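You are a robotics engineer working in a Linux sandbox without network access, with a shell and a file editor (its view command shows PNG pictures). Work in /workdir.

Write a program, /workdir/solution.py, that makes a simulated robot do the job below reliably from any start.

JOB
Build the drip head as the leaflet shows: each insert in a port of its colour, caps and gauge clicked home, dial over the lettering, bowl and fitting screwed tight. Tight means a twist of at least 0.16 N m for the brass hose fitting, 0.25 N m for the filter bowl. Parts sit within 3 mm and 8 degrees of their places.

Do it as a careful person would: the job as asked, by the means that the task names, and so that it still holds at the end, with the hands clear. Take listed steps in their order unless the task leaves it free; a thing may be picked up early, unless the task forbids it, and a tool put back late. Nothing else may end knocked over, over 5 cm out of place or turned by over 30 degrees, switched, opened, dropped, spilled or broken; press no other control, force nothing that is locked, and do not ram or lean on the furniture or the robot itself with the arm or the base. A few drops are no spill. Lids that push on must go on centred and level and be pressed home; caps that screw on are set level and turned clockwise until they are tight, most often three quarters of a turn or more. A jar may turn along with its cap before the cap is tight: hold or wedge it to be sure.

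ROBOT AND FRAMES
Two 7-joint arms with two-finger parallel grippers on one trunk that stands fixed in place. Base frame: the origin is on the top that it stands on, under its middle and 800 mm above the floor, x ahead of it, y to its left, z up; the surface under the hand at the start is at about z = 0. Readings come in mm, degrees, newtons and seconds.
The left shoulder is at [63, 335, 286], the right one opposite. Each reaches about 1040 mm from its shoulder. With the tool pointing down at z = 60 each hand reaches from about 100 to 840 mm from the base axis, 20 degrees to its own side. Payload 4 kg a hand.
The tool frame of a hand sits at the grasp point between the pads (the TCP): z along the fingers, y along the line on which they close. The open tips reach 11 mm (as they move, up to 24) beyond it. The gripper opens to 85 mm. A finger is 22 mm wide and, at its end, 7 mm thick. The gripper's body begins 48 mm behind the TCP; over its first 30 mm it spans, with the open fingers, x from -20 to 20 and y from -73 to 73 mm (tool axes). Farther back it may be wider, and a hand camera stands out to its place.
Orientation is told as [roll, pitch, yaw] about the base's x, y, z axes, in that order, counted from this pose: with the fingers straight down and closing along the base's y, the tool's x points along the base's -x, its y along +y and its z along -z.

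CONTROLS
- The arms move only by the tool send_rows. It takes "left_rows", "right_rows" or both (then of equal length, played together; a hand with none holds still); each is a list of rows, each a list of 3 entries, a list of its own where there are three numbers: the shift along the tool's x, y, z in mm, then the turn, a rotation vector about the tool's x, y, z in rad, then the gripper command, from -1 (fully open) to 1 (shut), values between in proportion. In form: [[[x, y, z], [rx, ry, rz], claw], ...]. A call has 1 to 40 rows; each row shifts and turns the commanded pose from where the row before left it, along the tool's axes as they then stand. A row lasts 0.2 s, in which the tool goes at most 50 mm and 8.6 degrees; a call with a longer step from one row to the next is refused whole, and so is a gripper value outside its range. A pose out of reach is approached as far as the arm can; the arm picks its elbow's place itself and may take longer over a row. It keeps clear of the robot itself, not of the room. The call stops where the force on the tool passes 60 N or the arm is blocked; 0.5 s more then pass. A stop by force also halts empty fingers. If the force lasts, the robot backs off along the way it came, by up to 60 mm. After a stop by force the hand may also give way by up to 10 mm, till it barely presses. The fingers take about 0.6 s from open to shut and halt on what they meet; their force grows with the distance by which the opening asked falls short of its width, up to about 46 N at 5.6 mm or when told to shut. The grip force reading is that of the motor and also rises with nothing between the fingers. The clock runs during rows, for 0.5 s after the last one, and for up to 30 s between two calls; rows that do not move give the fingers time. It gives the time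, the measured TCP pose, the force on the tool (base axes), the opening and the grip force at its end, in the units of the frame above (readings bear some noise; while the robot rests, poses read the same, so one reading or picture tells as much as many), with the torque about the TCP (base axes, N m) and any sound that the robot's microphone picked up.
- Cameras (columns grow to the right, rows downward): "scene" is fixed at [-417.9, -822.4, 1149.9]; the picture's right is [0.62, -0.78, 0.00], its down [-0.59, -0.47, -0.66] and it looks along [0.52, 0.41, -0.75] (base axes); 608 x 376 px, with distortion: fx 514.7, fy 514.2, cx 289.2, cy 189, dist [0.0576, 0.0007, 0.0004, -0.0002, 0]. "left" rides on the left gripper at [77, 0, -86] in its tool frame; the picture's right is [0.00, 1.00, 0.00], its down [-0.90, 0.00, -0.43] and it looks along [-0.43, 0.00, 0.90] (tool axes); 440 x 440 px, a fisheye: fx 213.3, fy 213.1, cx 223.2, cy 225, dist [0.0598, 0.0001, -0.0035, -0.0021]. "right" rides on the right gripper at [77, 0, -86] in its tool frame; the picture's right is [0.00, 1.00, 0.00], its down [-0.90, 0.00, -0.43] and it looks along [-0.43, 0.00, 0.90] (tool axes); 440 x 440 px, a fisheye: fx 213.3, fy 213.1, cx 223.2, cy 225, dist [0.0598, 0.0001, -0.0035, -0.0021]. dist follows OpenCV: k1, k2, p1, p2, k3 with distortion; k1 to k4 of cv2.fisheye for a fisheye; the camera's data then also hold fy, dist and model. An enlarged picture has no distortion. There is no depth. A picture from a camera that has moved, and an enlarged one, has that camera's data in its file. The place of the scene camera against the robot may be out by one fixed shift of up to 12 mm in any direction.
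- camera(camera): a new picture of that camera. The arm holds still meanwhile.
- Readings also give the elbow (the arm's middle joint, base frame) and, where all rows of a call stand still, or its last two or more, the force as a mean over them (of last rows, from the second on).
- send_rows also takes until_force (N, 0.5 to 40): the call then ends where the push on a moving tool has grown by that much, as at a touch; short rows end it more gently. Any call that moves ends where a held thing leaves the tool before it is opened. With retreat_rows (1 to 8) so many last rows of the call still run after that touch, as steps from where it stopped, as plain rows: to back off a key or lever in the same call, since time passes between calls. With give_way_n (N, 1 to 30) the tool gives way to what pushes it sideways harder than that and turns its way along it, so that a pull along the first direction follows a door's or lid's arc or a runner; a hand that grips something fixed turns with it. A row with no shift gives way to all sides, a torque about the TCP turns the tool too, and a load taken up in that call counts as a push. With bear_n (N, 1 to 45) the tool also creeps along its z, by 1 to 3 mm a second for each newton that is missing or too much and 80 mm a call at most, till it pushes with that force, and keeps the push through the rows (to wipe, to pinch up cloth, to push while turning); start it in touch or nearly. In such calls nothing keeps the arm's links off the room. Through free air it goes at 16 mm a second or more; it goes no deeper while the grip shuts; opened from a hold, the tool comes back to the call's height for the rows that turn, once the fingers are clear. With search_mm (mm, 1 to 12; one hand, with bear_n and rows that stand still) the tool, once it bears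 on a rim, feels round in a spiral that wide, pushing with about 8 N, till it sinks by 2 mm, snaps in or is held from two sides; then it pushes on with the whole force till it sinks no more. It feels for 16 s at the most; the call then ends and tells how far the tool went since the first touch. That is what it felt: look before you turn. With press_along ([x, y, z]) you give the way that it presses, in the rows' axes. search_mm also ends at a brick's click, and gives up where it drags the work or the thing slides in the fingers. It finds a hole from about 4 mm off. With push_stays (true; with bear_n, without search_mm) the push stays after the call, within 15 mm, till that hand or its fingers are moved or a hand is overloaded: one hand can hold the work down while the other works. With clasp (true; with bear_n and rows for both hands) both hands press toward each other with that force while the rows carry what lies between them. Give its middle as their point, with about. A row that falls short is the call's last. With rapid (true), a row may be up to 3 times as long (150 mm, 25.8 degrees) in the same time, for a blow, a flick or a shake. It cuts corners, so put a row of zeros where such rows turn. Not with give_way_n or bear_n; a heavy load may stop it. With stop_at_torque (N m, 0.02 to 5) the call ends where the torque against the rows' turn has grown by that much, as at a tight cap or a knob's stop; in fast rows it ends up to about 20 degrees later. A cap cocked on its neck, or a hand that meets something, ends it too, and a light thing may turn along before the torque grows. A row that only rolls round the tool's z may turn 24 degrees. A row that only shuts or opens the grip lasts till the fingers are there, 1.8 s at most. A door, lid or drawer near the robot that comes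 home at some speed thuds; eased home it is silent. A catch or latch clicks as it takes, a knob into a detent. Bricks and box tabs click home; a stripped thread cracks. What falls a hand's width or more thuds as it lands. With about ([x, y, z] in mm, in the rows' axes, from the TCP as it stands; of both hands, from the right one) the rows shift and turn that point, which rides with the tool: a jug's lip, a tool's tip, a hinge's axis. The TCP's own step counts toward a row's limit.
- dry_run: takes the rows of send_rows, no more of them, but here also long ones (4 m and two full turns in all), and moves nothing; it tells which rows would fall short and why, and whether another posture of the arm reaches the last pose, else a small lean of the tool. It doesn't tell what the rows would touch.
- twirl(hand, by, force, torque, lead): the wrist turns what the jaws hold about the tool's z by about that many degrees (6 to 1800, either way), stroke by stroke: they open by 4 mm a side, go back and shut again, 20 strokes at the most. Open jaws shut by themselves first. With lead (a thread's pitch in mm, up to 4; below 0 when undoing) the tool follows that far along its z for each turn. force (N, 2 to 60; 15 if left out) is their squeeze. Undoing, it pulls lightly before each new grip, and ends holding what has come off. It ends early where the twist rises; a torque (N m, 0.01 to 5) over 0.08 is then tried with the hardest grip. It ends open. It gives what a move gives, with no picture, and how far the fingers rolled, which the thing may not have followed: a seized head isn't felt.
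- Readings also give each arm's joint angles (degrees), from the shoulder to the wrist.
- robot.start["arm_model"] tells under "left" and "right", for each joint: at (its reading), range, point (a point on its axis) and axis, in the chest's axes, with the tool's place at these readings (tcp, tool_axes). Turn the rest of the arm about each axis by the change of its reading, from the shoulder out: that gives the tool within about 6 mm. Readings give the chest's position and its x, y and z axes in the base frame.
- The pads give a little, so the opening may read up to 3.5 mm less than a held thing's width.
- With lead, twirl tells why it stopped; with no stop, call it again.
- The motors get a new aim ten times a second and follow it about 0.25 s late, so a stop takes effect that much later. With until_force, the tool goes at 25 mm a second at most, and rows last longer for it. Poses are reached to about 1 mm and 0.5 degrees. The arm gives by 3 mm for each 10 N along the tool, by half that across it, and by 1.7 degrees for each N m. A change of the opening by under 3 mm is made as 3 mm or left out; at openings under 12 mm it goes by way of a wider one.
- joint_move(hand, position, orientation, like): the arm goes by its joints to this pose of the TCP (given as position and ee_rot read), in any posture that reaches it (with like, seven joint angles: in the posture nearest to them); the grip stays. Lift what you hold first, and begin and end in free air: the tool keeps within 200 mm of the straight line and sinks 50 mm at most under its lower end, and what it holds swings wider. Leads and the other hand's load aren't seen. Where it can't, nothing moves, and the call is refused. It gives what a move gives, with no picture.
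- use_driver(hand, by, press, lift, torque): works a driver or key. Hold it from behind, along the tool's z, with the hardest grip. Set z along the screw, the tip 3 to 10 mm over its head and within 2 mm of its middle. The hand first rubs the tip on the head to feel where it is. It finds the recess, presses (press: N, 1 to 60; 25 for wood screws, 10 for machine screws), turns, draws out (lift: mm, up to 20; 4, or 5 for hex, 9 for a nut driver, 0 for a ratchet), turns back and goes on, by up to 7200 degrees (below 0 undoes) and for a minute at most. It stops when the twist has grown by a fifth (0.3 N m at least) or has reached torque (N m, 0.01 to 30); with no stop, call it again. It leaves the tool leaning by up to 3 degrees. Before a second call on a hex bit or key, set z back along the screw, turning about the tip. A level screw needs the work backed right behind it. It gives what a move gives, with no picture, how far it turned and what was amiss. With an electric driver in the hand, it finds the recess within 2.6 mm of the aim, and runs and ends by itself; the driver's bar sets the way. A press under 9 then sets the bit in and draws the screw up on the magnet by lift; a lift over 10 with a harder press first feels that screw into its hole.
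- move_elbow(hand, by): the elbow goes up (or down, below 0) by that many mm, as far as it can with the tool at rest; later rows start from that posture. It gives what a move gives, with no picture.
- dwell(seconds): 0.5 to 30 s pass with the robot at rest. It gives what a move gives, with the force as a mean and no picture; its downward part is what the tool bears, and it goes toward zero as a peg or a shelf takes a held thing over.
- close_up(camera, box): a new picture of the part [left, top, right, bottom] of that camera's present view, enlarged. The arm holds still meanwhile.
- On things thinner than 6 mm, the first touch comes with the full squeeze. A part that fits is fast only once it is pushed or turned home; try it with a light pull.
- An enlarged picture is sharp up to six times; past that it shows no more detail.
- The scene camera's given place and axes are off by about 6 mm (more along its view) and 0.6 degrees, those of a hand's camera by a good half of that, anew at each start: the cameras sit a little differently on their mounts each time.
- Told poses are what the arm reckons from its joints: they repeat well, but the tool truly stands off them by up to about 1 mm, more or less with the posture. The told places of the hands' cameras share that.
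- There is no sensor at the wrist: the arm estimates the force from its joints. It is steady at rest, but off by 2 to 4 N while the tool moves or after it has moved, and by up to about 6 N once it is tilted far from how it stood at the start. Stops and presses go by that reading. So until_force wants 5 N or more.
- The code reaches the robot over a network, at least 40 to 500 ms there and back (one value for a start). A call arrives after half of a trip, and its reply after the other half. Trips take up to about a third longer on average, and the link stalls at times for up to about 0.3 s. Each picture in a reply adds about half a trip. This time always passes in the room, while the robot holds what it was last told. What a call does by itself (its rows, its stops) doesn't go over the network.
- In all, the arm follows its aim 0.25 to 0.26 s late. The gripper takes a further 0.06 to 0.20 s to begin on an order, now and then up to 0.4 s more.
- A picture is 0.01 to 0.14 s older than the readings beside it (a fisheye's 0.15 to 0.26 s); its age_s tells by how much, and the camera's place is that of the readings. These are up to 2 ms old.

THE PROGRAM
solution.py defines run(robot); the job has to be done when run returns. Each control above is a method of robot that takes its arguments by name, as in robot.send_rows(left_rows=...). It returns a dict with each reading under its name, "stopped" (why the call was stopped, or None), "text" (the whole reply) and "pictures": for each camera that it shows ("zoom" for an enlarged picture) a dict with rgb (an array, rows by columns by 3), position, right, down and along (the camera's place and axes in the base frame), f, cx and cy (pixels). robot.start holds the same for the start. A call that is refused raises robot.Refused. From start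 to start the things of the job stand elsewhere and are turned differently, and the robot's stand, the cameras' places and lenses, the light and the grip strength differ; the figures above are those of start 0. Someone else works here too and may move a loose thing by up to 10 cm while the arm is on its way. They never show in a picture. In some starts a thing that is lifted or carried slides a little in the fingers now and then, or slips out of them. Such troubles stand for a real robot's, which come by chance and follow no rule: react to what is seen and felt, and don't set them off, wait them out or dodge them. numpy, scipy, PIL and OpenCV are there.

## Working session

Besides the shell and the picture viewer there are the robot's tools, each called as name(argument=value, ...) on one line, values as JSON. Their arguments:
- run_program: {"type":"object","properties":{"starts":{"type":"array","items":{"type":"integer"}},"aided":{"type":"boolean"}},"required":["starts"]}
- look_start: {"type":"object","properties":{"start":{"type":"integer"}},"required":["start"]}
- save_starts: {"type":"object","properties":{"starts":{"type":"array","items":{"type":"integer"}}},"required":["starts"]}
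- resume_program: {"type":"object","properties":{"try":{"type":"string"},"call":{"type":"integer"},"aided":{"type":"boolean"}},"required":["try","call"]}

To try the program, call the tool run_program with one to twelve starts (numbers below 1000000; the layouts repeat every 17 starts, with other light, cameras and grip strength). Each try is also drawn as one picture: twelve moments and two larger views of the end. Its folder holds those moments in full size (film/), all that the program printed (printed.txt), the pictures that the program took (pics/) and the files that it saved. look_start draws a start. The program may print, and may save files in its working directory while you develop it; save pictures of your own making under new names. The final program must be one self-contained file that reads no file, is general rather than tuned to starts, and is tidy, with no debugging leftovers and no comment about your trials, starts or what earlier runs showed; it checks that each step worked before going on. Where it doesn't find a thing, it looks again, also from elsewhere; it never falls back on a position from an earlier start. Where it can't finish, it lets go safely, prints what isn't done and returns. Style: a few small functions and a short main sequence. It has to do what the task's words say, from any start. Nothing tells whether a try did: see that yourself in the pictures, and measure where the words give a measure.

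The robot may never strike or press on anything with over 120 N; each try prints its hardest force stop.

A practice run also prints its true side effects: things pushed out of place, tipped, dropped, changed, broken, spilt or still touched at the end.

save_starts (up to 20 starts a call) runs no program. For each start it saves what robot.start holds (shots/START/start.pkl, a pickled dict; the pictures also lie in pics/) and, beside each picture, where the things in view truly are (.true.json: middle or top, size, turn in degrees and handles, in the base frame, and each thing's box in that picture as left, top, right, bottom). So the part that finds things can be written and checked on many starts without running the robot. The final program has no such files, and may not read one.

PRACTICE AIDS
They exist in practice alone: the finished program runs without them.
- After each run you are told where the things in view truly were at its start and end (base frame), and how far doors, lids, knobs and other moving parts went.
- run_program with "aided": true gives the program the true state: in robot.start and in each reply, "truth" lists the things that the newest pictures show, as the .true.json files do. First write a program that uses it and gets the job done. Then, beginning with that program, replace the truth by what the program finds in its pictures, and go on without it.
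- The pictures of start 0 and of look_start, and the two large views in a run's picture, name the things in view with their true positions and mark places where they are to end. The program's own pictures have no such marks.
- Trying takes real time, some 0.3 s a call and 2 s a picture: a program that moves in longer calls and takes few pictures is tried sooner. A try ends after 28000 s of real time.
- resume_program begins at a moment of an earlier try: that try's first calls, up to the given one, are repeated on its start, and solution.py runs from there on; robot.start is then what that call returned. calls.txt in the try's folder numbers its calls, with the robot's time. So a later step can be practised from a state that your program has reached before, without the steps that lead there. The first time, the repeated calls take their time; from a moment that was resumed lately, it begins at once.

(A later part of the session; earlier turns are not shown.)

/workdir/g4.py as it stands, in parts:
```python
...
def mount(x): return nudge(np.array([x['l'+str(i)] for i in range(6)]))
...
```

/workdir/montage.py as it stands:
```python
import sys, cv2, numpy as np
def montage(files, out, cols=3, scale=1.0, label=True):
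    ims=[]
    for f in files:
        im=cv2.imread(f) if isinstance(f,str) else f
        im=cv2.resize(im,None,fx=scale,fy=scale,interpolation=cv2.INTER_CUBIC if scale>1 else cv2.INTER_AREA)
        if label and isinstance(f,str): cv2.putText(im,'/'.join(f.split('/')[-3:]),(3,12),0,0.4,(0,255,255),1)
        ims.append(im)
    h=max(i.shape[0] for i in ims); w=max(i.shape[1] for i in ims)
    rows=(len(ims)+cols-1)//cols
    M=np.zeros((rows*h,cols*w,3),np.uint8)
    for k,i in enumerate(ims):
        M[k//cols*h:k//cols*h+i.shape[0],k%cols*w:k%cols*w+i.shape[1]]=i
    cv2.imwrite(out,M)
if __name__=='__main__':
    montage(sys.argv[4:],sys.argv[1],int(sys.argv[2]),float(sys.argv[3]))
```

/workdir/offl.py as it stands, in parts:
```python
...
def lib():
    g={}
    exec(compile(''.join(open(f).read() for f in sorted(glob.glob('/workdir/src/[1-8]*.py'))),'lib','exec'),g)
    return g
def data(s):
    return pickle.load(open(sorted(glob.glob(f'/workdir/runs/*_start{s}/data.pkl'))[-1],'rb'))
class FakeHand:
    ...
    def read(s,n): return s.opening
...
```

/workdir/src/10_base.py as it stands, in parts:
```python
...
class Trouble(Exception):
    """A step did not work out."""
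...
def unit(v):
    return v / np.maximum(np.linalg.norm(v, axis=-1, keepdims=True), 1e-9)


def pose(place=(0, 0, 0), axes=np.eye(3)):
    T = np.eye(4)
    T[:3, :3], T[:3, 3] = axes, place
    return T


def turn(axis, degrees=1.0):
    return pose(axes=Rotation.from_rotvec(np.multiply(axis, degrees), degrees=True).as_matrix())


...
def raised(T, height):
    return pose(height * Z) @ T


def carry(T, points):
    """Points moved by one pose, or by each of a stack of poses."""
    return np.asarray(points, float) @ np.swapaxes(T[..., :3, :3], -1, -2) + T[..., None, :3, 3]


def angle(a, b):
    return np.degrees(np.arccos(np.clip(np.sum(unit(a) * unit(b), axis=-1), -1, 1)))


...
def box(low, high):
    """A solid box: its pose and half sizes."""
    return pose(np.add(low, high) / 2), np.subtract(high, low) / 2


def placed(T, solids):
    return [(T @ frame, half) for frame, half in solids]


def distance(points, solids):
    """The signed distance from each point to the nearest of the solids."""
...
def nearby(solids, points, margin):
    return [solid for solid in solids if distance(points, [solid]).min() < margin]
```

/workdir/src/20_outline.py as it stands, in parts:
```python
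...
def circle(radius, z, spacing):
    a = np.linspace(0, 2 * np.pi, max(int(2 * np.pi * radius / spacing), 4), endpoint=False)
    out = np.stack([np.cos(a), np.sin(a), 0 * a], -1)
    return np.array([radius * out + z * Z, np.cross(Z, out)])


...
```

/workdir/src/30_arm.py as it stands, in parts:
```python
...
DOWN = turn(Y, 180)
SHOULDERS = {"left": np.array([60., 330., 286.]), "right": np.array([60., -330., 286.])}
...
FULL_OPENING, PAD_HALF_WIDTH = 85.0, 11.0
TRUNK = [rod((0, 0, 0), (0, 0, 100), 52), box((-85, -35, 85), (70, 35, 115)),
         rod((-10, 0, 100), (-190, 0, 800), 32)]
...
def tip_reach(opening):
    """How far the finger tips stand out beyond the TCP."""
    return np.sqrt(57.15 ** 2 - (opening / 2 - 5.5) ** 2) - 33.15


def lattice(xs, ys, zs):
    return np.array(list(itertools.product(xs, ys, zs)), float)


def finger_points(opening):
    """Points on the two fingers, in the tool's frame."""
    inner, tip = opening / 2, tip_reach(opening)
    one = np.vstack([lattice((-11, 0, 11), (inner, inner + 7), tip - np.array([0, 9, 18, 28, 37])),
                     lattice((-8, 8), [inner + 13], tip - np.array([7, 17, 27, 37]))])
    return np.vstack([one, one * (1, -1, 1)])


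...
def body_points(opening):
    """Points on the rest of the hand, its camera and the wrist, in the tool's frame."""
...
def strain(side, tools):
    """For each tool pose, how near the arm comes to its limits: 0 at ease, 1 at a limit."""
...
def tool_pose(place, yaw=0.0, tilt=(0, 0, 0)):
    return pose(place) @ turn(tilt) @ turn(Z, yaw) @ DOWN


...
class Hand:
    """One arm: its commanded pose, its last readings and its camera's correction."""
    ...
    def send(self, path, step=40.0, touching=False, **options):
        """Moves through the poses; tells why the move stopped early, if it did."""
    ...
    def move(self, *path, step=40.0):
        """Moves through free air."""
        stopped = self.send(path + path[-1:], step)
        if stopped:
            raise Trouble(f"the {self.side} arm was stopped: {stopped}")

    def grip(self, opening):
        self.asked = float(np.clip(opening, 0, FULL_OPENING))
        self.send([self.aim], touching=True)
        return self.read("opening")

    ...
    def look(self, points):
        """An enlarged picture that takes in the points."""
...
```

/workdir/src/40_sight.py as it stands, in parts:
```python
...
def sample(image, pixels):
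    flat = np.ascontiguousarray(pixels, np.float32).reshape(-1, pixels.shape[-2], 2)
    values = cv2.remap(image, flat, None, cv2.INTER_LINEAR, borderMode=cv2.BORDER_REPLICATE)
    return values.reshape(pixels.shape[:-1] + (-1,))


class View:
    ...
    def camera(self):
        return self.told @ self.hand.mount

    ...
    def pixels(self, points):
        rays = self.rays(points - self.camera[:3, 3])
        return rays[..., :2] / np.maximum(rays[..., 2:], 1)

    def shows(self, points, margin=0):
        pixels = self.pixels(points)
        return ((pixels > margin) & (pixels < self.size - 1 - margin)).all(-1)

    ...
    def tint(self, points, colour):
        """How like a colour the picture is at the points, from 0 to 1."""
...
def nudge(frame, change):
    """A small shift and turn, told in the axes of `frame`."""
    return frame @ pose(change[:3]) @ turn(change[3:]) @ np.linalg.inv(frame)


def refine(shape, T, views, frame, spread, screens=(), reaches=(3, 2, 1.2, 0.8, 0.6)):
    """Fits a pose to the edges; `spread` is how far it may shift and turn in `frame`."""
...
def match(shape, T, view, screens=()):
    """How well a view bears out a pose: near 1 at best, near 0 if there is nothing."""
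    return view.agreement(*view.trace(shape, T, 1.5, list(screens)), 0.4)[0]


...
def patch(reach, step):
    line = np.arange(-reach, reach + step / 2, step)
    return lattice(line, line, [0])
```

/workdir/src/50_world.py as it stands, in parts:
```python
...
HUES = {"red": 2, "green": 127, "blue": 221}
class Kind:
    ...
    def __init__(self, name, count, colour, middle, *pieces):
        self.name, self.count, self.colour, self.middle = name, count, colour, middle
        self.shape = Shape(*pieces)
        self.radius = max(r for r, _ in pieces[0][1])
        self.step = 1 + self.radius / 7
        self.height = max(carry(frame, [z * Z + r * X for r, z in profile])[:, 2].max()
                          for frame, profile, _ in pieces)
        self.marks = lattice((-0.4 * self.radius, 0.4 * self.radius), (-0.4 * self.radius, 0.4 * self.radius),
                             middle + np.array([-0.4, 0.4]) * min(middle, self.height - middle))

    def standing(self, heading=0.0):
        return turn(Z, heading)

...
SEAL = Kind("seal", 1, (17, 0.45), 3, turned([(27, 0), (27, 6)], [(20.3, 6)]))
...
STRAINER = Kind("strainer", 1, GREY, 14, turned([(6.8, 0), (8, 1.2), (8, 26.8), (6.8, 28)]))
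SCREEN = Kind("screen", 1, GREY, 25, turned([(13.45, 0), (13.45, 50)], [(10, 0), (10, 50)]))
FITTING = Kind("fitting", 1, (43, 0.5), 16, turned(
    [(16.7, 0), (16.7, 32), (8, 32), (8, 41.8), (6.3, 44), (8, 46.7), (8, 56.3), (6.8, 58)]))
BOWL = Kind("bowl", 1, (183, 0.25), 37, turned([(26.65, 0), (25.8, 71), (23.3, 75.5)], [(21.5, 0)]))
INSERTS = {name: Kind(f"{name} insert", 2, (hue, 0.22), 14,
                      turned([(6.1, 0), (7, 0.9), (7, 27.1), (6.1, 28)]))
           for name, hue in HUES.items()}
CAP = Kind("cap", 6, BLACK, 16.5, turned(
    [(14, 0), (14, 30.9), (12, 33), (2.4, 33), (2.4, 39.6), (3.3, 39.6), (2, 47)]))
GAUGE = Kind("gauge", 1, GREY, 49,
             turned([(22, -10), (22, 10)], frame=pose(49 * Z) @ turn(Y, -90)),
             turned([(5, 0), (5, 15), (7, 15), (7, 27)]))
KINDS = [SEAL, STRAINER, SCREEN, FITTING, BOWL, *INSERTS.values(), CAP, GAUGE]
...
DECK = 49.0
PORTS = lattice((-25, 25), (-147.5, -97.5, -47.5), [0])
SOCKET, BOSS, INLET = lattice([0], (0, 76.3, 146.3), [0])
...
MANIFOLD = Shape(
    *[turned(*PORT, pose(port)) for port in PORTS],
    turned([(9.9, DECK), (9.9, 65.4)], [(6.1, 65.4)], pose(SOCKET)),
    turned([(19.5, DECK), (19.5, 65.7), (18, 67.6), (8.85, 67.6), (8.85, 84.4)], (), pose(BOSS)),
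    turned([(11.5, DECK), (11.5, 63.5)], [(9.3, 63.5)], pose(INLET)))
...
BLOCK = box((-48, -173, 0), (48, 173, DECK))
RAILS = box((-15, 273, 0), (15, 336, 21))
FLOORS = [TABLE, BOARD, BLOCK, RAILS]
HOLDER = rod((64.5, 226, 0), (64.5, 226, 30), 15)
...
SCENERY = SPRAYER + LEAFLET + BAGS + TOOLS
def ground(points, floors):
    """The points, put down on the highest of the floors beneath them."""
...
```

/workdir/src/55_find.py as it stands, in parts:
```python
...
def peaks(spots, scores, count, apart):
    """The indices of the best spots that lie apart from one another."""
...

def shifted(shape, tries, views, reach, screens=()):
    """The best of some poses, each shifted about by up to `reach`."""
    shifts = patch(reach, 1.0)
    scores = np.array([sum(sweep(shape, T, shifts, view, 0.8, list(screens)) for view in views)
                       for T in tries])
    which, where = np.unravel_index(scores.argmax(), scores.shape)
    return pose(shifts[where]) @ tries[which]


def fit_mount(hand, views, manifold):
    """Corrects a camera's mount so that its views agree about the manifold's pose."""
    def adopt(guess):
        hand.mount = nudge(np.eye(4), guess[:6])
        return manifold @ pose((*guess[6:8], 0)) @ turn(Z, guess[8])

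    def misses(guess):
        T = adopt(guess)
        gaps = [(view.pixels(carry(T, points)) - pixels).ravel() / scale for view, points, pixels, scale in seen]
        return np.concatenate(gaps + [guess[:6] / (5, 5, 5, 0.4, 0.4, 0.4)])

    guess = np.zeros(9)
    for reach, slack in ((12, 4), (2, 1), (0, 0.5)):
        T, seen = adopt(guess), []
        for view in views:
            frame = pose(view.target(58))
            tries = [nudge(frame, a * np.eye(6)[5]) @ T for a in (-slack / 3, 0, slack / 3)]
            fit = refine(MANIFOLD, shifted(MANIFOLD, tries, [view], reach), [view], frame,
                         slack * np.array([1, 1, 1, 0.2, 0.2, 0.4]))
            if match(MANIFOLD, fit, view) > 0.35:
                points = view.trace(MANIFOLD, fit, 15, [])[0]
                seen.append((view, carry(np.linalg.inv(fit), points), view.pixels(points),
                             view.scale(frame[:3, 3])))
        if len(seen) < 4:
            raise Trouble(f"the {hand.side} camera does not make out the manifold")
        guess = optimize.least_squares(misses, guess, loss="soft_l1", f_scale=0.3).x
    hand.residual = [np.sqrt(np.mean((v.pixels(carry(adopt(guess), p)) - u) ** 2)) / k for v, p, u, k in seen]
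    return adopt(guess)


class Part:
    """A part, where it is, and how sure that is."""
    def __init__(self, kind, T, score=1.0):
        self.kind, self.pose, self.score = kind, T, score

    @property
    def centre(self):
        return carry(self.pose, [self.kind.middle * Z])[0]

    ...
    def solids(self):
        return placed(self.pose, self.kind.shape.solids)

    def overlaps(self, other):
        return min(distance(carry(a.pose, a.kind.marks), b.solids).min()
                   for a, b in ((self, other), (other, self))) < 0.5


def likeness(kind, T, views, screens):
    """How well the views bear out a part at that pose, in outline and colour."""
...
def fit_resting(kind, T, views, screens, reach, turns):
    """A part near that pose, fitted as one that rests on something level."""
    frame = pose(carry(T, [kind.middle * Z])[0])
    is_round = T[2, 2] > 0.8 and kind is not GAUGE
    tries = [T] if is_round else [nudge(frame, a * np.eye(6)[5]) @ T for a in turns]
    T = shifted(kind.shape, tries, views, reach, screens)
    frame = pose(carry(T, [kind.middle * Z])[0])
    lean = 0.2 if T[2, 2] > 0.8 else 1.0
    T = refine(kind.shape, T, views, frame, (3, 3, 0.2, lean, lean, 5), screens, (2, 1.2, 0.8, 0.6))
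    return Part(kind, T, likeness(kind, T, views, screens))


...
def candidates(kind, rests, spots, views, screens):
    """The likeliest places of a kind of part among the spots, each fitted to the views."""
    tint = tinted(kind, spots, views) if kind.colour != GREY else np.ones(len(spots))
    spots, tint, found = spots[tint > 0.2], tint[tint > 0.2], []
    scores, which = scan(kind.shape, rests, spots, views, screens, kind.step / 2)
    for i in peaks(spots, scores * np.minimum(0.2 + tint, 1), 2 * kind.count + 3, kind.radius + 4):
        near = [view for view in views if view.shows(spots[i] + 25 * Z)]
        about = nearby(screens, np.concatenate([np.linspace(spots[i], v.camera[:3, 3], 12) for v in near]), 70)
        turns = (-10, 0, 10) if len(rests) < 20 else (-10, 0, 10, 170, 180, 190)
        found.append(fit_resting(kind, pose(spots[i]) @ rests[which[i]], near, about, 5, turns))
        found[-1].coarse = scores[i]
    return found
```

```bash
cd /workdir && python3 - <<'EOF'
import re
def sub(f,a,b):
    s=open(f).read(); assert s.count(a)==1,(f,a,s.count(a)); open(f,'w').write(s.replace(a,b))
# ---- arm
sub('src/30_arm.py','lattice((-11, 0, 11), (inner, inner + 7), tip - np.array([0, 9, 18, 28, 37])),',
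 'lattice(np.linspace(-11, 11, 5), (inner, inner + 7), [tip]),\n                     lattice((-11, 0, 11), (inner, inner + 7), tip - np.array([9, 18, 28, 37])),')
sub('src/30_arm.py','''    def grip(self, opening):''','''    def settle(self, goal):
        """Moves to a pose and makes up for what the arm lags behind its aim."""
        self.move(goal, step=15)
        for _ in range(2):
            miss = goal[:3, 3] - self.pose[:3, 3]
            if np.linalg.norm(miss[:2]) > 0.4:
                self.move(pose(miss) @ self.aim)

    def feel(self, shift, force=7):
        """Moves slowly until it touches something; tells whether it did."""
        stopped = self.send([pose(shift) @ self.aim] * 2, step=4, until_force=force)
        if stopped and "left the tool" in stopped:
            raise Trouble(f"the part slipped out of the {self.side} hand")
        return bool(stopped)

    def grip(self, opening):''')
sub('src/30_arm.py','''        self.asked = float(np.clip(opening, 0, FULL_OPENING))
        self.send([self.aim], touching=True)
        return self.read("opening")''','''        self.asked = float(np.clip(opening, 0, FULL_OPENING))
        self.send([self.aim], touching=True)
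        return self.read("opening")''')
# ---- world
sub('src/50_world.py','''    def standing(self, heading=0.0):''','''        frame, profile, _ = pieces[0]
        body = [z for r, z in profile if r > 0.85 * self.radius]
        self.bars = [(frame @ pose((body[0] + body[-1]) / 2 * Z), (body[-1] - body[0]) / 2,
                      2 * self.radius, range(0, 360, 15))]
        self.ends = [np.eye(4)]
        if len(pieces) == 1 and profile[0][0] == profile[-1][0]:
            self.ends.append(pose(self.height * Z) @ turn(Y, 180))
        if self.radius < 10:
            self.bars.append((pose(middle * Z) @ turn(Y, 90) @ turn(Z, 90), self.radius, self.height, (0, 180)))

    def standing(self, heading=0.0):''')
sub('src/50_world.py','''self.height - middle))

        frame''','''self.height - middle))
        frame''')
# ---- find
sub('src/55_find.py','''def shifted(shape, tries, views, reach, screens=()):
    """The best of some poses, each shifted about by up to `reach`."""
    shifts = patch(reach, 1.0)
''','''def shifted(shape, tries, views, shifts, screens=()):
    """The best of some poses, each under all of the shifts."""
''')
sub('src/55_find.py','shifted(MANIFOLD, tries, [view], reach)','shifted(MANIFOLD, tries, [view], patch(reach, 1))')
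sub('src/55_find.py','T = shifted(kind.shape, tries, views, reach, screens)','T = shifted(kind.shape, tries, views, patch(reach, 1), screens)')
sub('src/55_find.py','''    hand.residual = [np.sqrt(np.mean((v.pixels(carry(adopt(guess), p)) - u) ** 2)) / k for v, p, u, k in seen]
''','')
sub('src/55_find.py','''        found[-1].coarse = scores[i]
''','')
sub('src/55_find.py','lean = 0.2 if T[2, 2] > 0.8 else 1.0','lean = 0.02 if T[2, 2] > 0.8 else 1.0')
sub('src/55_find.py','''        self.kind, self.pose, self.score = kind, T, score
''','''        self.kind, self.pose, self.score = kind, T, score
        self.moves = 0
''')
sub('src/55_find.py','''    def overlaps(self, other):''','''    def corners(self, margin):
        """The corners of a box round it."""
        side = self.kind.radius + margin
        return carry(self.pose, lattice((-side, side), (-side, side), (0, self.kind.height)))

    def overlaps(self, other):''')
open('src/55_find.py','a').write('''

def fit_held(kind, T, view, screens):
    """A part near that pose, fitted as one that may have slid or tipped between the pads."""
    tool = view.hand.pose
    shifts = lattice(np.arange(-2, 2.1), [0], np.arange(-4, 14.1)) @ tool[:3, :3].T
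    tries = [nudge(tool, a * np.eye(6)[4]) @ T for a in (0, -8, 8)]
    slid = shifted(kind.shape, tries, [view], shifts, screens)
    fits = [refine(kind.shape, start, [view], tool, (0.3, 0.2, 2, 0.3, 1, 0.3), screens) for start in (T, slid)]
    scores = [likeness(kind, fit, [view], screens) for fit in fits]
    best = int(scores[1] > scores[0] + 0.08)
    return Part(kind, fits[best], scores[best])


def shows_dial(T, view):
    """Whether the face of the gauge that the view sees is the dial: bright within a dark rim."""
    side = np.sign(T[:3, 0] @ (view.camera[:3, 3] - carry(T, [49 * Z])[0]))
    face = T @ pose(49 * Z) @ turn(Y, 90 * side)
    inner, rim = (sample(view.rgb, view.pixels(carry(face, circle(r, 10, r / 8)[0]))).mean(-1) for r in (13, 21.2))
    return np.median(inner / (rim + 1)) > 1.3, side


def port_colours(manifold, views):
    """The colour of each port; there are two of each."""
    names = 2 * list(HUES)
    tints = np.zeros((len(PORTS), len(names)))
    for view in views:
        for row, port in zip(tints, PORTS):
            ring = carry(manifold, port + circle(16.5, DECK, 5)[0])
            if view.shows(ring).all():
                row += [view.tint(ring, INSERTS[name].colour).mean() for name in names]
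    return [names[k] for k in optimize.linear_sum_assignment(-tints)[1]]
''')
EOF
cat > src/60_bench.py <<'EOF'


# ---------------------------------------------------------------- what the robot knows

class Bench:
    """The two hands and what is known about the things in front of them."""

    def __init__(self, robot):
        self.hands = [Hand(robot, "left"), Hand(robot, "right")]
        self.scenery = TRUNK + [box((100, -900, -100), (900, 900, 240)), box((450, -900, 0), (900, 900, 300))]
        self.floors, self.loose, self.fitted, self.doubted = [], [], [], []
        self.manifold = self.origin = None
        self.surveys = 0

    def obstacles(self, but=None):
        """Everything but the floors. The poses of fitted parts are told in the manifold's frame."""
        built = MANIFOLD.solids + [BLOCK] + [solid for part in self.fitted for solid in part.solids]
        return (self.scenery + ([] if self.manifold is None else placed(self.manifold, built))
                + [solid for part in self.loose if part is not but for solid in part.solids])

    def other(self, hand):
        return self.hands[hand is self.hands[0]]

    def travel(self, hand, goal, then=(), but=None):
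        """Takes a hand to a pose, once the other one is out of the way."""
        self.park(self.other(hand))
        return hand.travel(goal, self.obstacles(but) + self.floors + self.other(hand).solids(), then)

    def park(self, hand):
        side = 1 if hand.side == "left" else -1
        rest = tool_pose((230, 620 * side, 340), -90 * side)
        if np.linalg.norm(hand.aim[:3, 3] - rest[:3, 3]) > 30 and not hand.travel(rest, self.obstacles()):
            raise Trouble(f"the {hand.side} arm finds no way to its resting place")

    def photograph(self, ys):
        """Views of the bench from high up, two from each of these places along it."""
        views = []
        for k, y in sorted(enumerate(ys), key=lambda stop: (stop[1] > 0, abs(stop[1]))):
            hand, side = (self.hands[0], 1) if y > 0 else (self.hands[1], -1)
            if self.travel(hand, tool_pose((250 + 70 * (k % 2), y - 77 * side, 330), -90 * side)):
                views += [hand.look(lattice(xs, (y - 120, y + 120), [20])) for xs in ((60, 300), (260, 500))]
        return views

    def surround(self, hand, spot, stations):
        """Views of a spot; a station is a yaw, a height and the reach of the view in x and y."""
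        out, views = unit((spot - SHOULDERS[hand.side]) * (1, 1, 0)), []
        places = [spot + back * out for back in sorted(range(-200, 200, 10), key=abs)]
        for yaw, height, x, y in stations:
            yaw += np.degrees(np.arctan2(out[1], out[0])) + 180
            tools = np.array([tool_pose(place + height * Z, yaw) for place in places])
            if self.travel(hand, tools[np.argmin(np.maximum(strain(hand.side, tools), 0.3))]):
                views.append(hand.look(spot + lattice((-x, x), (-y, y), [40])))
        return views

    def find_manifold(self):
        for hand in self.hands:
            hand.move(raised(hand.aim, 360 - hand.aim[2, 3]))
        views = []
        for ys in ((0, -200, -400), (100, 300, 500, -100, -300, -500, -700)):
            views += self.photograph(ys)
            found = find_manifold(views)
            if found is not None:
                return self.lay_out(found)
        raise Trouble("the manifold is nowhere to be seen")

    def lay_out(self, manifold):
        self.manifold = self.origin = manifold
        self.scenery = TRUNK + placed(manifold, SCENERY + [HOLDER])
        self.floors = placed(manifold, FLOORS)

    def calibrate(self, hand):
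        """Looks at the manifold from all round, near and far, to correct the camera's mount."""
        line = carry(self.manifold, lattice([0], np.arange(-60, 160, 10), [0]))
        spot = line[np.argmin(np.maximum(np.linalg.norm(line - SHOULDERS[hand.side], axis=1), 690))]
        stations = [(yaw, 150, 45, 95) for yaw in (135, 45, -45, -135)] + [(yaw, 310, 45, 140) for yaw in (-60, 60)]
        return fit_mount(hand, self.surround(hand, spot, stations), self.manifold)

    def refit(self, view, place, screens):
        """Corrects the manifold's pose by a view of a place on it."""
        frame = self.manifold @ pose(place + DECK * Z)
        screens = screens + placed(self.manifold, [solid for part in self.fitted for solid in part.solids])
        start = shifted(MANIFOLD, [self.manifold], [view], patch(5, 1), screens)
        fit = refine(MANIFOLD, start, [view], frame, (2, 2, 0.02, 0.01, 0.01, 0.3), screens, (1.5, 1, 0.6))
        if match(MANIFOLD, fit, view, screens) < 0.3:
            raise Trouble("the manifold is not where it was")
        self.manifold = fit

    def missing(self, kind):
        return kind.count - sum(part.kind is kind for part in self.loose + self.fitted)

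    def spots(self, kind, standing, middle, reach):
        """The places at which a part of that kind could be at rest."""
        if kind is GAUGE and standing:
            spots = ground(carry(self.origin @ HOLDER[0], patch(4, 2)), self.floors)
        else:
            grid = lattice(np.arange(-240, 220, kind.step), np.arange(-580, 580, kind.step), [0])
            spots = ground(carry(self.origin, grid), self.floors)
            spots = spots[distance(spots + 8 * Z, self.obstacles()) > 4]
        return spots[np.linalg.norm((spots - middle)[:, :2], axis=1) < reach]

    def detect(self, views, middle, reach, least):
        """Looks in the views for the parts whose places are not known, the plainest kinds first."""
        for group in ([SEAL, BOWL, FITTING, *INSERTS.values()], [CAP, GAUGE, SCREEN], [STRAINER]):
            found, screens = [], self.obstacles()[:len(self.scenery) - 1] + self.obstacles()[len(self.scenery):]
            for kind in filter(self.missing, group):
                for lying, rests in enumerate(kind.rests()):
                    for part in candidates(kind, rests, self.spots(kind, not lying, middle, reach), views, screens):
                        part.score *= 0.75 if lying and kind in (SCREEN, STRAINER) else 1
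                        part.score *= 0.8 ** sum(p.kind is kind and p.overlaps(part) for p in self.doubted)
                        found.append(part)
            for part in sorted(found, key=lambda p: -p.score):
                if part.score > least and self.missing(part.kind) and not any(map(part.overlaps, self.loose)):
                    self.loose.append(part)

    def survey(self):
        """Finds all loose parts anew, from other places than the time before."""
        for hand in self.hands:
            hand.grip(FULL_OPENING)
        views = self.photograph(self.origin[1, 3] + np.arange(-450, 451, 100) + (0, 50, -25, 25)[self.surveys % 4])
        self.surveys += 1
        self.loose = []
        self.detect(views, self.origin[:3, 3], 520 + 40 * self.surveys, 0.25)
        return views

    def search(self, place):
        """Looks round a place for the parts whose places are not known."""
        hand = self.hands[int(place[1] < 0)]
        hand.grip(FULL_OPENING)
        views = self.surround(hand, place * (1, 1, 0), [(yaw, 280, 115, 115) for yaw in (135, 45, -45, -135)])
        self.detect(views, place, 150, 0.42)
EOF
cat > src/65_plan.py <<'EOF'


# ---------------------------------------------------------------- choosing how to move a part

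HOVER = 70
HEADINGS = range(0, 360, 15)


class Hold:
    """The tool's pose in a part's frame, the width between the pads, and the room left on the way in."""

    def __init__(self, tool, width, room, cost):
        self.tool, self.width, self.room, self.cost = tool, width, room, cost


def holds(part, floors):
    """The ways to take a part: across one of its bars, as deep as the floor allows."""
    if part.kind is SEAL:
        yield from (Hold(tool_pose(tip_reach(46) * Z, yaw), 26, 19, 0) for yaw in HEADINGS)
        return
    for frame, half, width, headings in part.kind.bars:
        bar, tip = part.pose @ frame, tip_reach(width)
        line = carry(bar, np.arange(0.5 - half, half)[:, None] * Z)
        tips = lattice((-11, 11), np.outer((-1, 1), (width / 2, width / 2 + 14)).ravel(), [tip])
        for heading, lean in itertools.product(headings, HEADINGS):
            axes = turn(Z, heading) @ turn(Y, lean) @ DOWN @ pose((10 - tip) * Z)
            if not upright(bar @ axes):
                continue
            for z in np.linspace(-half, half, 7):
                tool = bar @ pose(z * Z) @ axes
                corners, up = carry(tool, tips), Z - tool[:3, 1] * tool[2, 1]
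                tool = pose(up / up[2] * max(0, 1.5 + (ground(corners, floors) - corners)[:, 2].max())) @ tool
                x, _, depth = ((0, 0, tip) - carry(np.linalg.inv(tool), line)).T
                held = (abs(x) < 10.5) & (depth > 0.5)
                if held.sum() >= 8 and depth[abs(x) < 20].max() < 38:
                    cost = max(0, 1 - held.sum() / 20) + abs(x.mean()) / 20 + (len(headings) == 2)
                    yield from (Hold(np.linalg.inv(part.pose) @ tool, width, room, cost) for room in (7, 3.5))


def upright(tools):
    return (tools[..., 2, 2] < -0.45) & (abs(tools[..., 2, 1]) < 0.4)


def effort(hand, tools):
    """For each tool pose, how awkward it is for an arm; infinite where it is out of the question."""
    load = np.max([strain(hand.side, T) for T in (tools, tools @ pose(-HOVER * Z), raised(tools, 60))], axis=0)
    cost = 2 * load ** 2 + 2 * (1 + tools[:, 2, 2]) + 2 * abs(tools[:, 2, 1])
    return np.where((load < 1) & upright(tools), cost, np.inf)


def clearance(tools, points, solids):
    """For each tool pose, the least gap between points on the hand and the solids."""
    points = carry(tools, points)
    return distance(points, nearby(solids, points.reshape(-1, 3)[::13], 50)).min(-1)


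def risk(tools, width, room, obstacles, floors):
    """For each tool pose, how near the hand comes to things as it opens or shuts there and leaves."""
    opening = width + 2 * room
    fingers = np.vstack([finger_points(width), finger_points(opening), finger_points(opening) - 35 * Z])
    body = np.vstack([body_points(opening), body_points(opening)[::2] - HOVER * Z])
    near = clearance(tools, fingers, obstacles)
    far = np.minimum(clearance(tools, body, obstacles + floors), clearance(raised(tools, 50), body[::2], obstacles))
    return np.where((near > 1) & (far > 3), 4 * np.exp(-near.clip(0) / 3) + 3 * np.exp(-far.clip(0) / 10), np.inf)


def placings(bench, hand, part, hold, goals):
    """What it costs to let go of a part at each of the goals."""
    tools = goals @ hold.tool
    costs = effort(hand, tools)
    fine = np.argsort(costs)[:min(np.isfinite(costs).sum(), 48)]
    risks = np.full(len(goals), np.inf)
    if len(fine):
        risks[fine] = risk(tools[fine], hold.width, min(hold.room, 4), bench.obstacles(part), bench.floors)
    return costs + risks


def free_spots(bench, part, seat):
    """A few level places with room round them, from which the seat is easy to reach."""
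    spots = ground(carry(bench.origin, lattice(np.arange(-180, 100, 15), np.arange(-450, 450, 15), [0])), bench.floors)
    level = np.all([ground(spots + p, bench.floors)[:, 2] == spots[:, 2] for p in circle(32, 0, 25)[0]], axis=0)
    spots = spots[level & (spots[:, 2] < 20)]
    room = distance(spots + 15 * Z, bench.obstacles(part) + placed(bench.origin, [RAILS]))
    tools = np.array([tool_pose(spot + 40 * Z, 180) for spot in [*spots, seat]])
    loads = [strain(hand.side, tools) for hand in bench.hands]
    load = np.min([np.maximum(each[:-1], each[-1]) for each in loads], axis=0)
    way = np.linalg.norm(spots - part.centre, axis=1) + np.linalg.norm(spots - seat, axis=1)
    return spots[peaks(spots, (room > 42) * (200 + np.minimum(room, 80) - 40 * load.clip(0, 2) - way / 15), 5, 70)]


def destinations(bench, part, seat):
    """Where a part may go next, the best first: to its seat, onto its foot, or onto its side."""
    kind = part.kind
    turns = [turn(Z, heading) @ end for heading in HEADINGS for end in kind.ends]
    yield "seat", 0, bench.manifold @ seat.pose @ np.array(turns[:1] if kind is GAUGE else turns)
    spots = free_spots(bench, part, (bench.manifold @ seat.pose)[:3, 3])
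    if kind is not GAUGE:
        yield "stand", 3 + 3 * part.moves, np.array([pose(spot) @ T for spot in spots for T in turns])
    if kind is GAUGE or not part.stands:
        yield "lay", 7 + 4 * part.moves, np.array([pose(spot) @ kind.lying(heading) @ turn(Z, roll) for spot in spots
                                                   for heading in HEADINGS for roll in (0, 180)])


class Move:
    """One hand's way to take a part, and the poses in which it can let go of it, the best first."""

    def __init__(self, hand, hold, purpose, cost, goals):
        self.hand, self.hold, self.purpose, self.cost, self.goals = hand, hold, purpose, cost, goals


def pickings(bench, part):
    """The hands and holds with which a part can be taken, the cheapest first."""
    options, found = list(holds(part, bench.floors)), []
    for width, room in {(hold.width, hold.room) for hold in options}:
        alike = [hold for hold in options if (hold.width, hold.room) == (width, room)]
        tools = part.pose @ np.array([hold.tool for hold in alike])
        obstacles = bench.obstacles(part if part.kind is SEAL else None)
        costs = risk(tools, width, room, obstacles, bench.floors) + [hold.cost for hold in alike]
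        for hand in bench.hands:
            busy = 0.3 * (np.linalg.norm(hand.aim[:3, 3] - part.centre) > 400)
            found += [(cost + busy, hand, hold) for cost, hold in zip(costs + effort(hand, tools), alike) if cost < np.inf]
    return sorted(found, key=lambda option: option[0])


def plan(bench, part, seat):
    """The moves that bring a part nearer to its seat, the best first."""
    picks, moves = pickings(bench, part), []
    marks = [(0, 0, 0), (0, 0, 30), (30 * (part.kind is GAUGE), 0, 0)]
    for purpose, extra, goals in destinations(bench, part, seat):
        known = {}
        for cost, hand, hold in picks:
            if len(moves) > 8 and cost + extra > min(move.cost for move in moves):
                break
            if not len(goals) or purpose == "seat" and angle(hold.tool[:3, 2] * (0, 0, 1), hold.tool[:3, 2]) > seat.lean:
                continue
            key = hand, *np.round(carry(np.linalg.inv(hold.tool), marks).ravel() / 2)
            if key not in known:
                known[key] = placings(bench, hand, part, hold, goals).min()
            if known[key] < np.inf:
                moves.append(Move(hand, hold, purpose, cost + extra + known[key], goals))
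    return sorted(moves, key=lambda move: move.cost)
EOF
cat > t7.py <<'EOF'
from offl import *
import time
globals().update(lib())
np.set_printoptions(suppress=True,linewidth=200,precision=1)
class Seat:
    def __init__(s,kind,place,foot,lean): s.kind=kind; s.pose=pose(place+foot*Z); s.lean=lean
for s in map(int,sys.argv[1:]):
    d=data(s); M=d['M'] if 'M' in d else pickle.load(open('calib.pkl','rb'))[s][1]
    B=Bench.__new__(Bench); B.hands=[FakeHand('left'),FakeHand('right')]
    for h in B.hands: h.aim=pose((300,0,300))
    B.fitted=[]; B.lay_out(M)
    B.loose=[Part([k for k in KINDS if k.name==n][0],T,sc) for n,T,sc in pickle.load(open(f'found{s}.pkl','rb'))]
    seats=[Seat(SEAL,BOSS,86,3),Seat(STRAINER,INLET,49,20),Seat(FITTING,INLET,57,3),Seat(SCREEN,BOSS,67.6,20),Seat(BOWL,BOSS,60,3)]
    seats+=[Seat(INSERTS[c],p,49,20) for c,p in zip('green red blue blue green red'.split(),PORTS)]+[Seat(CAP,p,50,35) for p in PORTS]+[Seat(GAUGE,SOCKET,50,35)]
    print('start',s)
    for seat in seats:
        part=max([p for p in B.loose if p.kind is seat.kind],key=lambda p:p.score); line=f'  {seat.kind.name:12s} {part.centre.round().astype(int)} {"|" if part.stands else "_"}'
        t0=time.time()
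        for k in range(4):
            mv=plan(B,part,seat)
            if not mv: line+=' NONE'; break
            m=mv[0]; c=placings(B,m.hand,part,m.hold,m.goals); G=m.goals[c.argmin()]
            f=lambda T:f"{angle(T[:3,2],-Z):.0f}{'u' if T[2,0]>0.05 else 'd' if T[2,0]<-0.05 else ''}"
            line+=f' >{m.purpose} {m.hand.side[0]} {m.cost:.1f} t{f(part.pose@m.hold.tool)}/{f(G@m.hold.tool)} r{m.hold.room}'+(' AX' if m.hold.width!=2*part.kind.radius and part.kind is not SEAL else '')
            part.pose=G; part.moves+=1
            if m.purpose=='seat': break
            line+=str(G[:2,3].round().astype(int))
        print(line,f'{time.time()-t0:.0f}s',flush=True)
        B.loose.remove(part); B.fitted.append(Part(seat.kind,seat.pose if seat.kind is not SEAL else pose(BOSS+49*Z)))
EOF
python3 t7.py 9
```

```text
start 9
  seal         [298 345  24] | NONE 0s
  strainer     [240 383  27] | NONE 1s
  fitting      [231 454  17] _ NONE 0s
  screen       [280 283  38] | NONE 1s
  bowl         [286 428  27] _ NONE 0s
  green insert [227 -42  27] | NONE 1s
  red insert   [ 176 -331   14] | NONE 1s
  blue insert  [ 286 -228   27] | NONE 2s
  blue insert  [ 371 -147   27] | NONE 2s
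  green insert [ 208 -111   27] | NONE 2s
  red insert   [ 258 -327    7] _ NONE 0s
  cap          [113 211  14] _ NONE 0s
  cap          [ 150 -282   14] _ NONE 0s
  cap          [ 165 -233   14] _ NONE 0s
  cap          [ 472 -372   14] _ NONE 0s
  cap          [208 133  27] _ NONE 0s
  cap          [ 291 -175   27] _ NONE 0s
  gauge        [221 264  23] _ NONE 1s
```

```bash
cd /workdir && cat > /tmp/d.py <<'EOF'
exec(open('t7.py').read().split("    print('start',s)")[0])
part=[p for p in B.loose if p.kind is STRAINER][0]
o=list(holds(part,B.floors)); print(len(o))
tools=part.pose@np.array([h.tool for h in o]); print(effort(B.hands[0],tools).min())
print(risk(tools,16,7,B.obstacles(),B.floors).min(), len(pickings(B,part)))
for x in B.obstacles(): 
    d=distance(carry(tools[0],body_points(30)),[x]).min()
    if not d>5: print(d,x)
EOF
python3 /tmp/d.py 9 2>&1 | tail -20; cd /workdir; PYTHONPATH=. python3 /tmp/d.py 9 | tail -20
```

```text
3024
0.2682590937596649
inf 0Traceback (most recent call last):
  File "/tmp/d.py", line 1, in <module>
    exec(open('t7.py').read().split("    print('start',s)")[0])
    ~~~~^^^^^^^^^^^^^^^^^^^^^^^^^^^^^^^^^^^^^^^^^^^^^^^^^^^^^^^
  File "<string>", line 1, in <module>
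  File "/workdir/offl.py", line 1, in <module>
    import pickle,glob,sys,numpy as np,cv2,types
ModuleNotFoundError: No module named 'cv2'
```

```bash
cd /workdir && python3 - <<'EOF'
def sub(f,a,b):
    s=open(f).read(); assert s.count(a)==1,(f,a,s.count(a)); open(f,'w').write(s.replace(a,b))
f='src/65_plan.py'
sub(f,'''def risk(tools, width, room, obstacles, floors):''','''def risk(tools, width, room, obstacles, floors, own=()):''')
sub(f,'''    near = clearance(tools, fingers, obstacles)
''','''    near = np.minimum(clearance(tools, fingers, obstacles), clearance(tools, finger_points(opening), own))
''')
sub(f,'''        obstacles = bench.obstacles(part if part.kind is SEAL else None)
        costs = risk(tools, width, room, obstacles, bench.floors) + [hold.cost for hold in alike]
''','''        costs = risk(tools, width, room, bench.obstacles(part), bench.floors, part.solids) + [hold.cost for hold in alike]
''')
EOF
(python3 t7.py 9 > o0.txt &  python3 t7.py 10 >o1.txt; wait); cat o0.txt o1.txt
```

```text
start 9
  seal         [298 345  24] | NONE 0s
  strainer     [240 383  27] | >stand r 4.6 t15u/15u r7[117 -79] >seat l 2.9 t0/0 r7 6s
  fitting      [231 454  17] _ >stand r 10.3 t33d/60u r3.5[117 -79] >seat l 1.0 t0/0 r7 4s
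  screen       [280 283  38] | >seat r 0.6 t0/0 r7 2s
  bowl         [286 428  27] _ >stand r 5.6 t44u/45d r7[132 -34] >seat l 0.4 t0/0 r7 3s
  green insert [227 -42  27] | >seat l 2.4 t0/0 r7 3s
  red insert   [ 176 -331   14] | >stand l 5.2 t30u/30u r7[ 356 -245] >seat r 2.1 t0/0 r7 6s
  blue insert  [ 286 -228   27] | >seat l 2.1 t0/0 r7 4s
  blue insert  [ 371 -147   27] | >seat r 2.2 t0/0 r7 4s
  green insert [ 208 -111   27] | >seat l 2.2 t0/0 r7 4s
  red insert   [ 258 -327    7] _ NONE 0s
  cap          [113 211  14] _ >lay r 7.9 t16d/15d r7[ 341 -244] >seat r 6.4 t61d/30u r7 1s
  cap          [ 150 -282   14] _ >lay l 8.2 t16d/15d r7[ 130 -124] >stand r 10.4 t30u/60d r7[ 341 -260] >seat r 1.3 t0/0 r7 6s
  cap          [ 165 -233   14] _ >stand r 5.6 t44d/45u r7[ 221 -244] >seat l 1.4 t0/0 r7 5s
  cap          [ 472 -372   14] _ >lay r 7.9 t0/0 r7[ 341 -244] >seat r 5.9 t61d/30u r7 1s
  cap          [208 133  27] _ >stand l 5.9 t45u/45d r7[149 161] >seat r 1.5 t0/0 r7 6s
  cap          [ 291 -175   27] _ >lay r 8.2 t15d/15d r7[ 308 -226] >stand l 8.8 t30d/60u r7[ 341 -275] >seat r 1.6 t0/0 r7 6s
  gauge        [221 264  23] _ >lay r 7.6 t0/0 r7[ 99 116] >lay r 11.6 t0/0 r7[198 191] >lay r 15.6 t0/0 r7[ 99 101] >lay r 19.6 t0/0 r7[100 176] 12s
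start 10
  seal         [298 -55  24] | >seat l 2.2 t0/0 r19 0s
  strainer     [209 -96  27] | >seat l 2.8 t0/0 r7 3s
  fitting      [143  -4  17] _ >lay r 7.8 t16d/15d r7[192  46] >stand l 8.8 t30d/60u r7[ 222 -120] >seat l 0.9 t0/0 r7 5s
  screen       [ 314 -137   38] | >seat l 1.3 t15u/15u r7 2s
  bowl         [ 110 -178   27] _ >stand l 5.5 t30d/60u r7[ 147 -120] >seat l 0.9 t0/0 r7 2s
  green insert [ 174 -730   14] | >seat r 2.9 t0/0 r7 4s
  red insert   [ 374 -765   14] | >seat r 3.1 t0/0 r7 3s
  blue insert  [ 154 -665    7] _ >stand r 8.5 t30d/60u r3.5[ 119 -810] >seat r 4.1 t0/0 r7 3s
  blue insert  [ 240 -639   27] | >seat r 2.4 t0/0 r7 4s
  green insert [ 278 -594   27] | >seat r 2.5 t0/0 r7 4s
  red insert   [ 190 -768   14] | >seat r 4.0 t0/0 r7 3s
  cap          [ 144 -622   14] _ >lay r 8.0 t1/0 r7[ 209 -623] >stand r 8.9 t45u/45d r7[ 223 -615] >seat r 1.7 t0/0 r7 5s
  cap          [ 103 -663   14] _ >stand r 5.7 t45d/45u r7[ 223 -615] >seat r 2.0 t15d/15d r7 4s
  cap          [ 205 -443   29] | >seat r 2.9 t15d/15d r7 4s
  cap          [ 218 -319   27] _ >stand r 11.0 t46d/45u r3.5[ 223 -615] >seat r 1.7 t0/0 r7 4s
  cap          [ 275 -696   27] _ >lay r 8.7 t17d/15d r7[ 132 -619] >stand r 8.6 t45u/45d r7[ 223 -615] >seat r 1.8 t0/0 r7 5s
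  cap          [ 325 -589   27] _ >stand r 7.2 t33d/60u r7[ 328 -614] >seat r 1.8 t0/0 r7 5s
  gauge        [ 363 -133   62] | >lay l 10.0 t47d/45u r7[ 198 -162] >lay l 11.6 t0/0 r7[ 188 -154] >lay l 15.6 t0/0 r7[247 -77] >lay l 19.6 t0/0 r7[247 -77] 11s
```

```bash
cd /workdir && sed -i 's/B.fitted.append(Part(seat.kind,seat.pose if seat.kind is not SEAL else pose(BOSS+49\*Z)))/B.fitted.append(Part(seat.kind,{SEAL:pose(BOSS+49*Z),BOWL:pose(BOSS+54.5*Z)}.get(seat.kind,seat.pose)))/' t7.py && cat > d1.py <<'EOF'
exec(open('t7.py').read().split("    print('start',s)")[0])
name=__import__('os').environ['K']
for seat in seats:
    if seat.kind.name==name: break
    part=max([p for p in B.loose if p.kind is seat.kind],key=lambda p:p.score); B.loose.remove(part); B.fitted.append(Part(seat.kind,{SEAL:pose(BOSS+49*Z),BOWL:pose(BOSS+54.5*Z)}.get(seat.kind,seat.pose)))
f=lambda T:f"{angle(T[:3,2],-Z):.0f}{'u' if T[2,0]>0.05 else 'd' if T[2,0]<-0.05 else ''} roll{np.degrees(np.arcsin(T[2,1])):.0f}"
for part in [p for p in B.loose if p.kind is seat.kind]:
    print(part.centre,part.pose[:3,2],part.pose[:3,0])
    goals=next(destinations(B,part,seat))[2]
    seen=set()
    for hold in holds(part,B.floors):
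        if angle(hold.tool[:3,2],-Z)>35 or hold.room!=7: continue
        T=(part.pose@hold.tool)[None]; G=goals@hold.tool
        k=f(T[0])+' '+f(G[0])
        if k in seen or hold.cost>0.75 or (abs(T[0,2,1])>.1 and name!='gauge'): continue
        seen.add(k)
        print('  ',k,'hold %.1f'%hold.cost,'pick risk',risk(T,hold.width,7,B.obstacles(part),B.floors,part.solids),'eff',[effort(h,T)[0].round(1).item() for h in B.hands],
          'place risk %.1f'%risk(G,hold.width,4,B.obstacles(part),B.floors).min(),'eff',[effort(h,G).min().round(1).item() for h in B.hands])
EOF
K=gauge python3 d1.py 9;K=gauge python3 d1.py 10 | head -20;  K=cap python3 d1.py 9
```

```text
[221.  263.9  23. ] [ 0.1 -1.  -0. ] [ 0. -0.  1.]
   60d roll0 30u roll0 hold 0.5 pick risk [inf] eff [1.0, 1.0] place risk 1.8 eff [0.3, 0.3]
   60d roll0 33u roll-15 hold 0.5 pick risk [inf] eff [1.0, 2.9] place risk inf eff [0.9, 1.5]
   60u roll0 33d roll-15 hold 0.5 pick risk [inf] eff [1.8, 1.0] place risk 1.8 eff [1.0, 0.8]
   60u roll-0 30d roll-0 hold 0.5 pick risk [inf] eff [1.5, 1.0] place risk 1.8 eff [0.3, 0.3]
   60u roll-0 33d roll15 hold 0.5 pick risk [inf] eff [1.2, 1.2] place risk inf eff [0.8, 1.5]
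   60d roll-0 33u roll15 hold 0.5 pick risk [inf] eff [1.0, 1.0] place risk 1.8 eff [1.0, 0.8]
[ 362.6 -132.7   62. ] [-0. -0.  1.] [1. 0. 0.]
   30d roll0 30d roll-0 hold 0.5 pick risk [1.] eff [0.3, 2.1] place risk inf eff [1.5, inf]
   15d roll0 15d roll-0 hold 0.6 pick risk [1.7] eff [0.1, 0.1] place risk 2.3 eff [inf, inf]
   0 roll0 0 roll-0 hold 0.6 pick risk [inf] eff [0.0, 0.0] place risk 2.0 eff [inf, 1.7]
   15u roll0 15u roll-0 hold 0.6 pick risk [inf] eff [0.1, 0.3] place risk 2.3 eff [inf, inf]
   30u roll0 30u roll-0 hold 0.5 pick risk [inf] eff [0.8, 0.7] place risk 1.8 eff [inf, inf]
   33d roll-15 33d roll-15 hold 0.5 pick risk [0.5] eff [0.8, 0.8] place risk inf eff [0.8, inf]
   21d roll-15 21d roll-15 hold 0.6 pick risk [1.7] eff [0.7, 0.7] place risk inf eff [0.7, inf]
   15 roll-15 15 roll-15 hold 0.6 pick risk [inf] eff [0.6, 0.6] place risk inf eff [0.7, 1.1]
   21u roll-15 21u roll-15 hold 0.6 pick risk [inf] eff [0.7, 0.7] place risk inf eff [1.9, 1.3]
   33u roll-15 33u roll-15 hold 0.5 pick risk [inf] eff [0.8, 0.9] place risk inf eff [inf, 1.6]
   30d roll-0 30d roll-0 hold 0.5 pick risk [inf] eff [0.8, 0.3] place risk 1.8 eff [inf, 0.3]
   15d roll-0 15d roll-0 hold 0.6 pick risk [inf] eff [0.1, 0.1] place risk 2.3 eff [inf, 0.1]
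   0 roll-0 0 roll-0 hold 0.6 pick risk [inf] eff [0.0, 0.0] place risk 2.0 eff [inf, 0.3]
   15u roll-0 15u roll-0 hold 0.6 pick risk [inf] eff [0.1, 0.1] place risk 2.3 eff [inf, inf]
   30u roll-0 30u roll-0 hold 0.5 pick risk [1.5] eff [0.3, 2.1] place risk inf eff [1.5, inf]
   33d roll15 33d roll15 hold 0.5 pick risk [inf] eff [0.8, 0.9] place risk inf eff [inf, 0.8]
   21d roll15 21d roll15 hold 0.6 pick risk [inf] eff [0.7, 0.7] place risk inf eff [1.9, 0.7]
   15 roll15 15 roll15 hold 0.6 pick risk [inf] eff [0.6, 0.6] place risk inf eff [0.7, 0.9]
   21u roll15 21u roll15 hold 0.6 pick risk [inf] eff [0.7, 0.7] place risk inf eff [0.7, inf]
[112.7 211.1  14. ] [-0.9  0.5  0. ] [ 0. -0.  1.]
   59d roll0 30u roll0 hold 0.7 pick risk [inf] eff [inf, inf] place risk inf eff [0.3, 0.3]
   59u roll-0 30d roll-0 hold 0.7 pick risk [inf] eff [inf, inf] place risk inf eff [0.3, 0.3]
[ 149.9 -281.8   14. ] [-0.3 -0.9  0. ] [0. 0. 1.]
   59d roll-0 30u roll0 hold 0.7 pick risk [inf] eff [inf, inf] place risk inf eff [0.3, 0.3]
   59u roll0 30d roll-0 hold 0.7 pick risk [inf] eff [inf, inf] place risk inf eff [0.3, 0.3]
[ 164.7 -233.4   14. ] [ 1.  -0.3  0. ] [-0.  0.  1.]
   59d roll-0 30u roll-0 hold 0.7 pick risk [inf] eff [inf, 1.0] place risk inf eff [0.3, 0.3]
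   59u roll0 30d roll0 hold 0.7 pick risk [inf] eff [inf, 1.7] place risk inf eff [0.3, 0.3]
[ 472.2 -372.3   14. ] [ 0.4  0.9 -0. ] [0. 0. 1.]
   60d roll0 30u roll-0 hold 0.6 pick risk [inf] eff [1.6, 1.2] place risk inf eff [0.3, 0.3]
   60u roll-0 30d roll0 hold 0.6 pick risk [inf] eff [1.6, 1.2] place risk inf eff [0.3, 0.3]
[208.  133.4  27. ] [-0.7 -0.7  0. ] [0. 0. 1.]
   60d roll0 30u roll-0 hold 0.7 pick risk [inf] eff [2.0, inf] place risk inf eff [0.3, 0.3]
   60u roll-0 30d roll0 hold 0.7 pick risk [inf] eff [2.0, inf] place risk inf eff [0.3, 0.3]
[ 291.3 -175.    26.9] [-0.6  0.8  0. ] [ 0. -0.  1.]
   60d roll0 30u roll-0 hold 0.7 pick risk [inf] eff [2.3, 1.0] place risk inf eff [0.3, 0.3]
   60u roll-0 30d roll0 hold 0.7 pick risk [inf] eff [2.3, 1.0] place risk inf eff [0.3, 0.3]
```

```bash
cd /workdir && cat > d2.py <<'EOF'
exec(open('t7.py').read().split("    print('start',s)")[0])
part=[p for p in B.loose if p.kind is GAUGE][0]
for hold in holds(part,B.floors):
    T=(part.pose@hold.tool)
    if angle(hold.tool[:3,2],-Z)<31 and hold.room==7 and T[2,0]>0:
        print(T[:3,3],hold.cost)
        for nm,P in (('fing',finger_points(58)),('body',body_points(58))):
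            for ns,S in (('obs',B.obstacles(part)),('floor',B.floors),('own',part.solids)):
                d=distance(carry(T,P),S); print(nm,ns,d.min().round(1),P[d.argmin()],end=' | ')
            print()
EOF
python3 d2.py 9
```

```text
[221.5 253.8  38.7] 0.8330127018922209
fing obs 8.0 [ 8.  42.  11.9] | fing floor 6.8 [-11.   36.   18.9] | fing own 7.0 [-11.  -29.   18.9] | 
body obs -2.0 [-17.   69.2 -76.1] | body floor -1.2 [-20.  28. -48.] | body own 25.5 [-14.  -29.  -23.1] | 
[221.5 253.9  35.4] 0.5386751345948152
fing obs 8.0 [ 8.  42.  11.9] | fing floor 3.5 [-11.   36.   18.9] | fing own 7.0 [-11.  -29.   18.9] | 
body obs -5.3 [-17.   69.2 -76.1] | body floor -3.2 [-17.   65.1 -51.1] | body own 25.1 [-14.  -29.  -23.1] | 
[221.5 253.9  34.7] 0.4600935483870312
fing obs 8.0 [ 8.  42.  11.9] | fing floor 2.8 [-11.   36.   18.9] | fing own 7.0 [-11.   29.   18.9] | 
body obs -5.9 [-17.   69.2 -76.1] | body floor -3.8 [-17.   65.1 -51.1] | body own 25.0 [-14.   29.  -23.1] | 
[221.5 253.9  34.7] 0.46065240928769347
fing obs 8.0 [ 8.  42.  11.9] | fing floor 2.8 [-11.   36.   18.9] | fing own 7.0 [-11.  -29.   18.9] | 
body obs -5.9 [-17.   69.2 -76.1] | body floor -3.8 [-17.   65.1 -51.1] | body own 25.0 [-14.  -29.  -23.1] | 
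[221.5 253.9  34.7] 0.4612112701883543
fing obs 7.9 [ 8.  42.  11.9] | fing floor 2.8 [-11.   36.   18.9] | fing own 7.0 [-11.   29.   18.9] | 
body obs -5.9 [-17.   69.2 -76.1] | body floor -3.8 [-17.   65.1 -51.1] | body own 25.0 [-14.  -29.  -23.1] | 
[221.5 253.9  34.7] 0.4617701310890122
fing obs 7.9 [ 8.  42.  11.9] | fing floor 2.8 [-11.   36.   18.9] | fing own 7.0 [-11.   29.   18.9] | 
body obs -5.9 [-17.   69.2 -76.1] | body floor -3.8 [-17.   65.1 -51.1] | body own 25.0 [-14.   29.  -23.1] | 
[221.5 254.   34.7] 0.46232899198967303
fing obs 7.9 [ 8.  42.  11.9] | fing floor 2.8 [-11.   36.   18.9] | fing own 7.0 [-11.  -29.   18.9] | 
body obs -5.9 [-17.   69.2 -76.1] | body floor -3.8 [-17.   65.1 -51.1] | body own 24.9 [-14.  -29.  -23.1] | 
```

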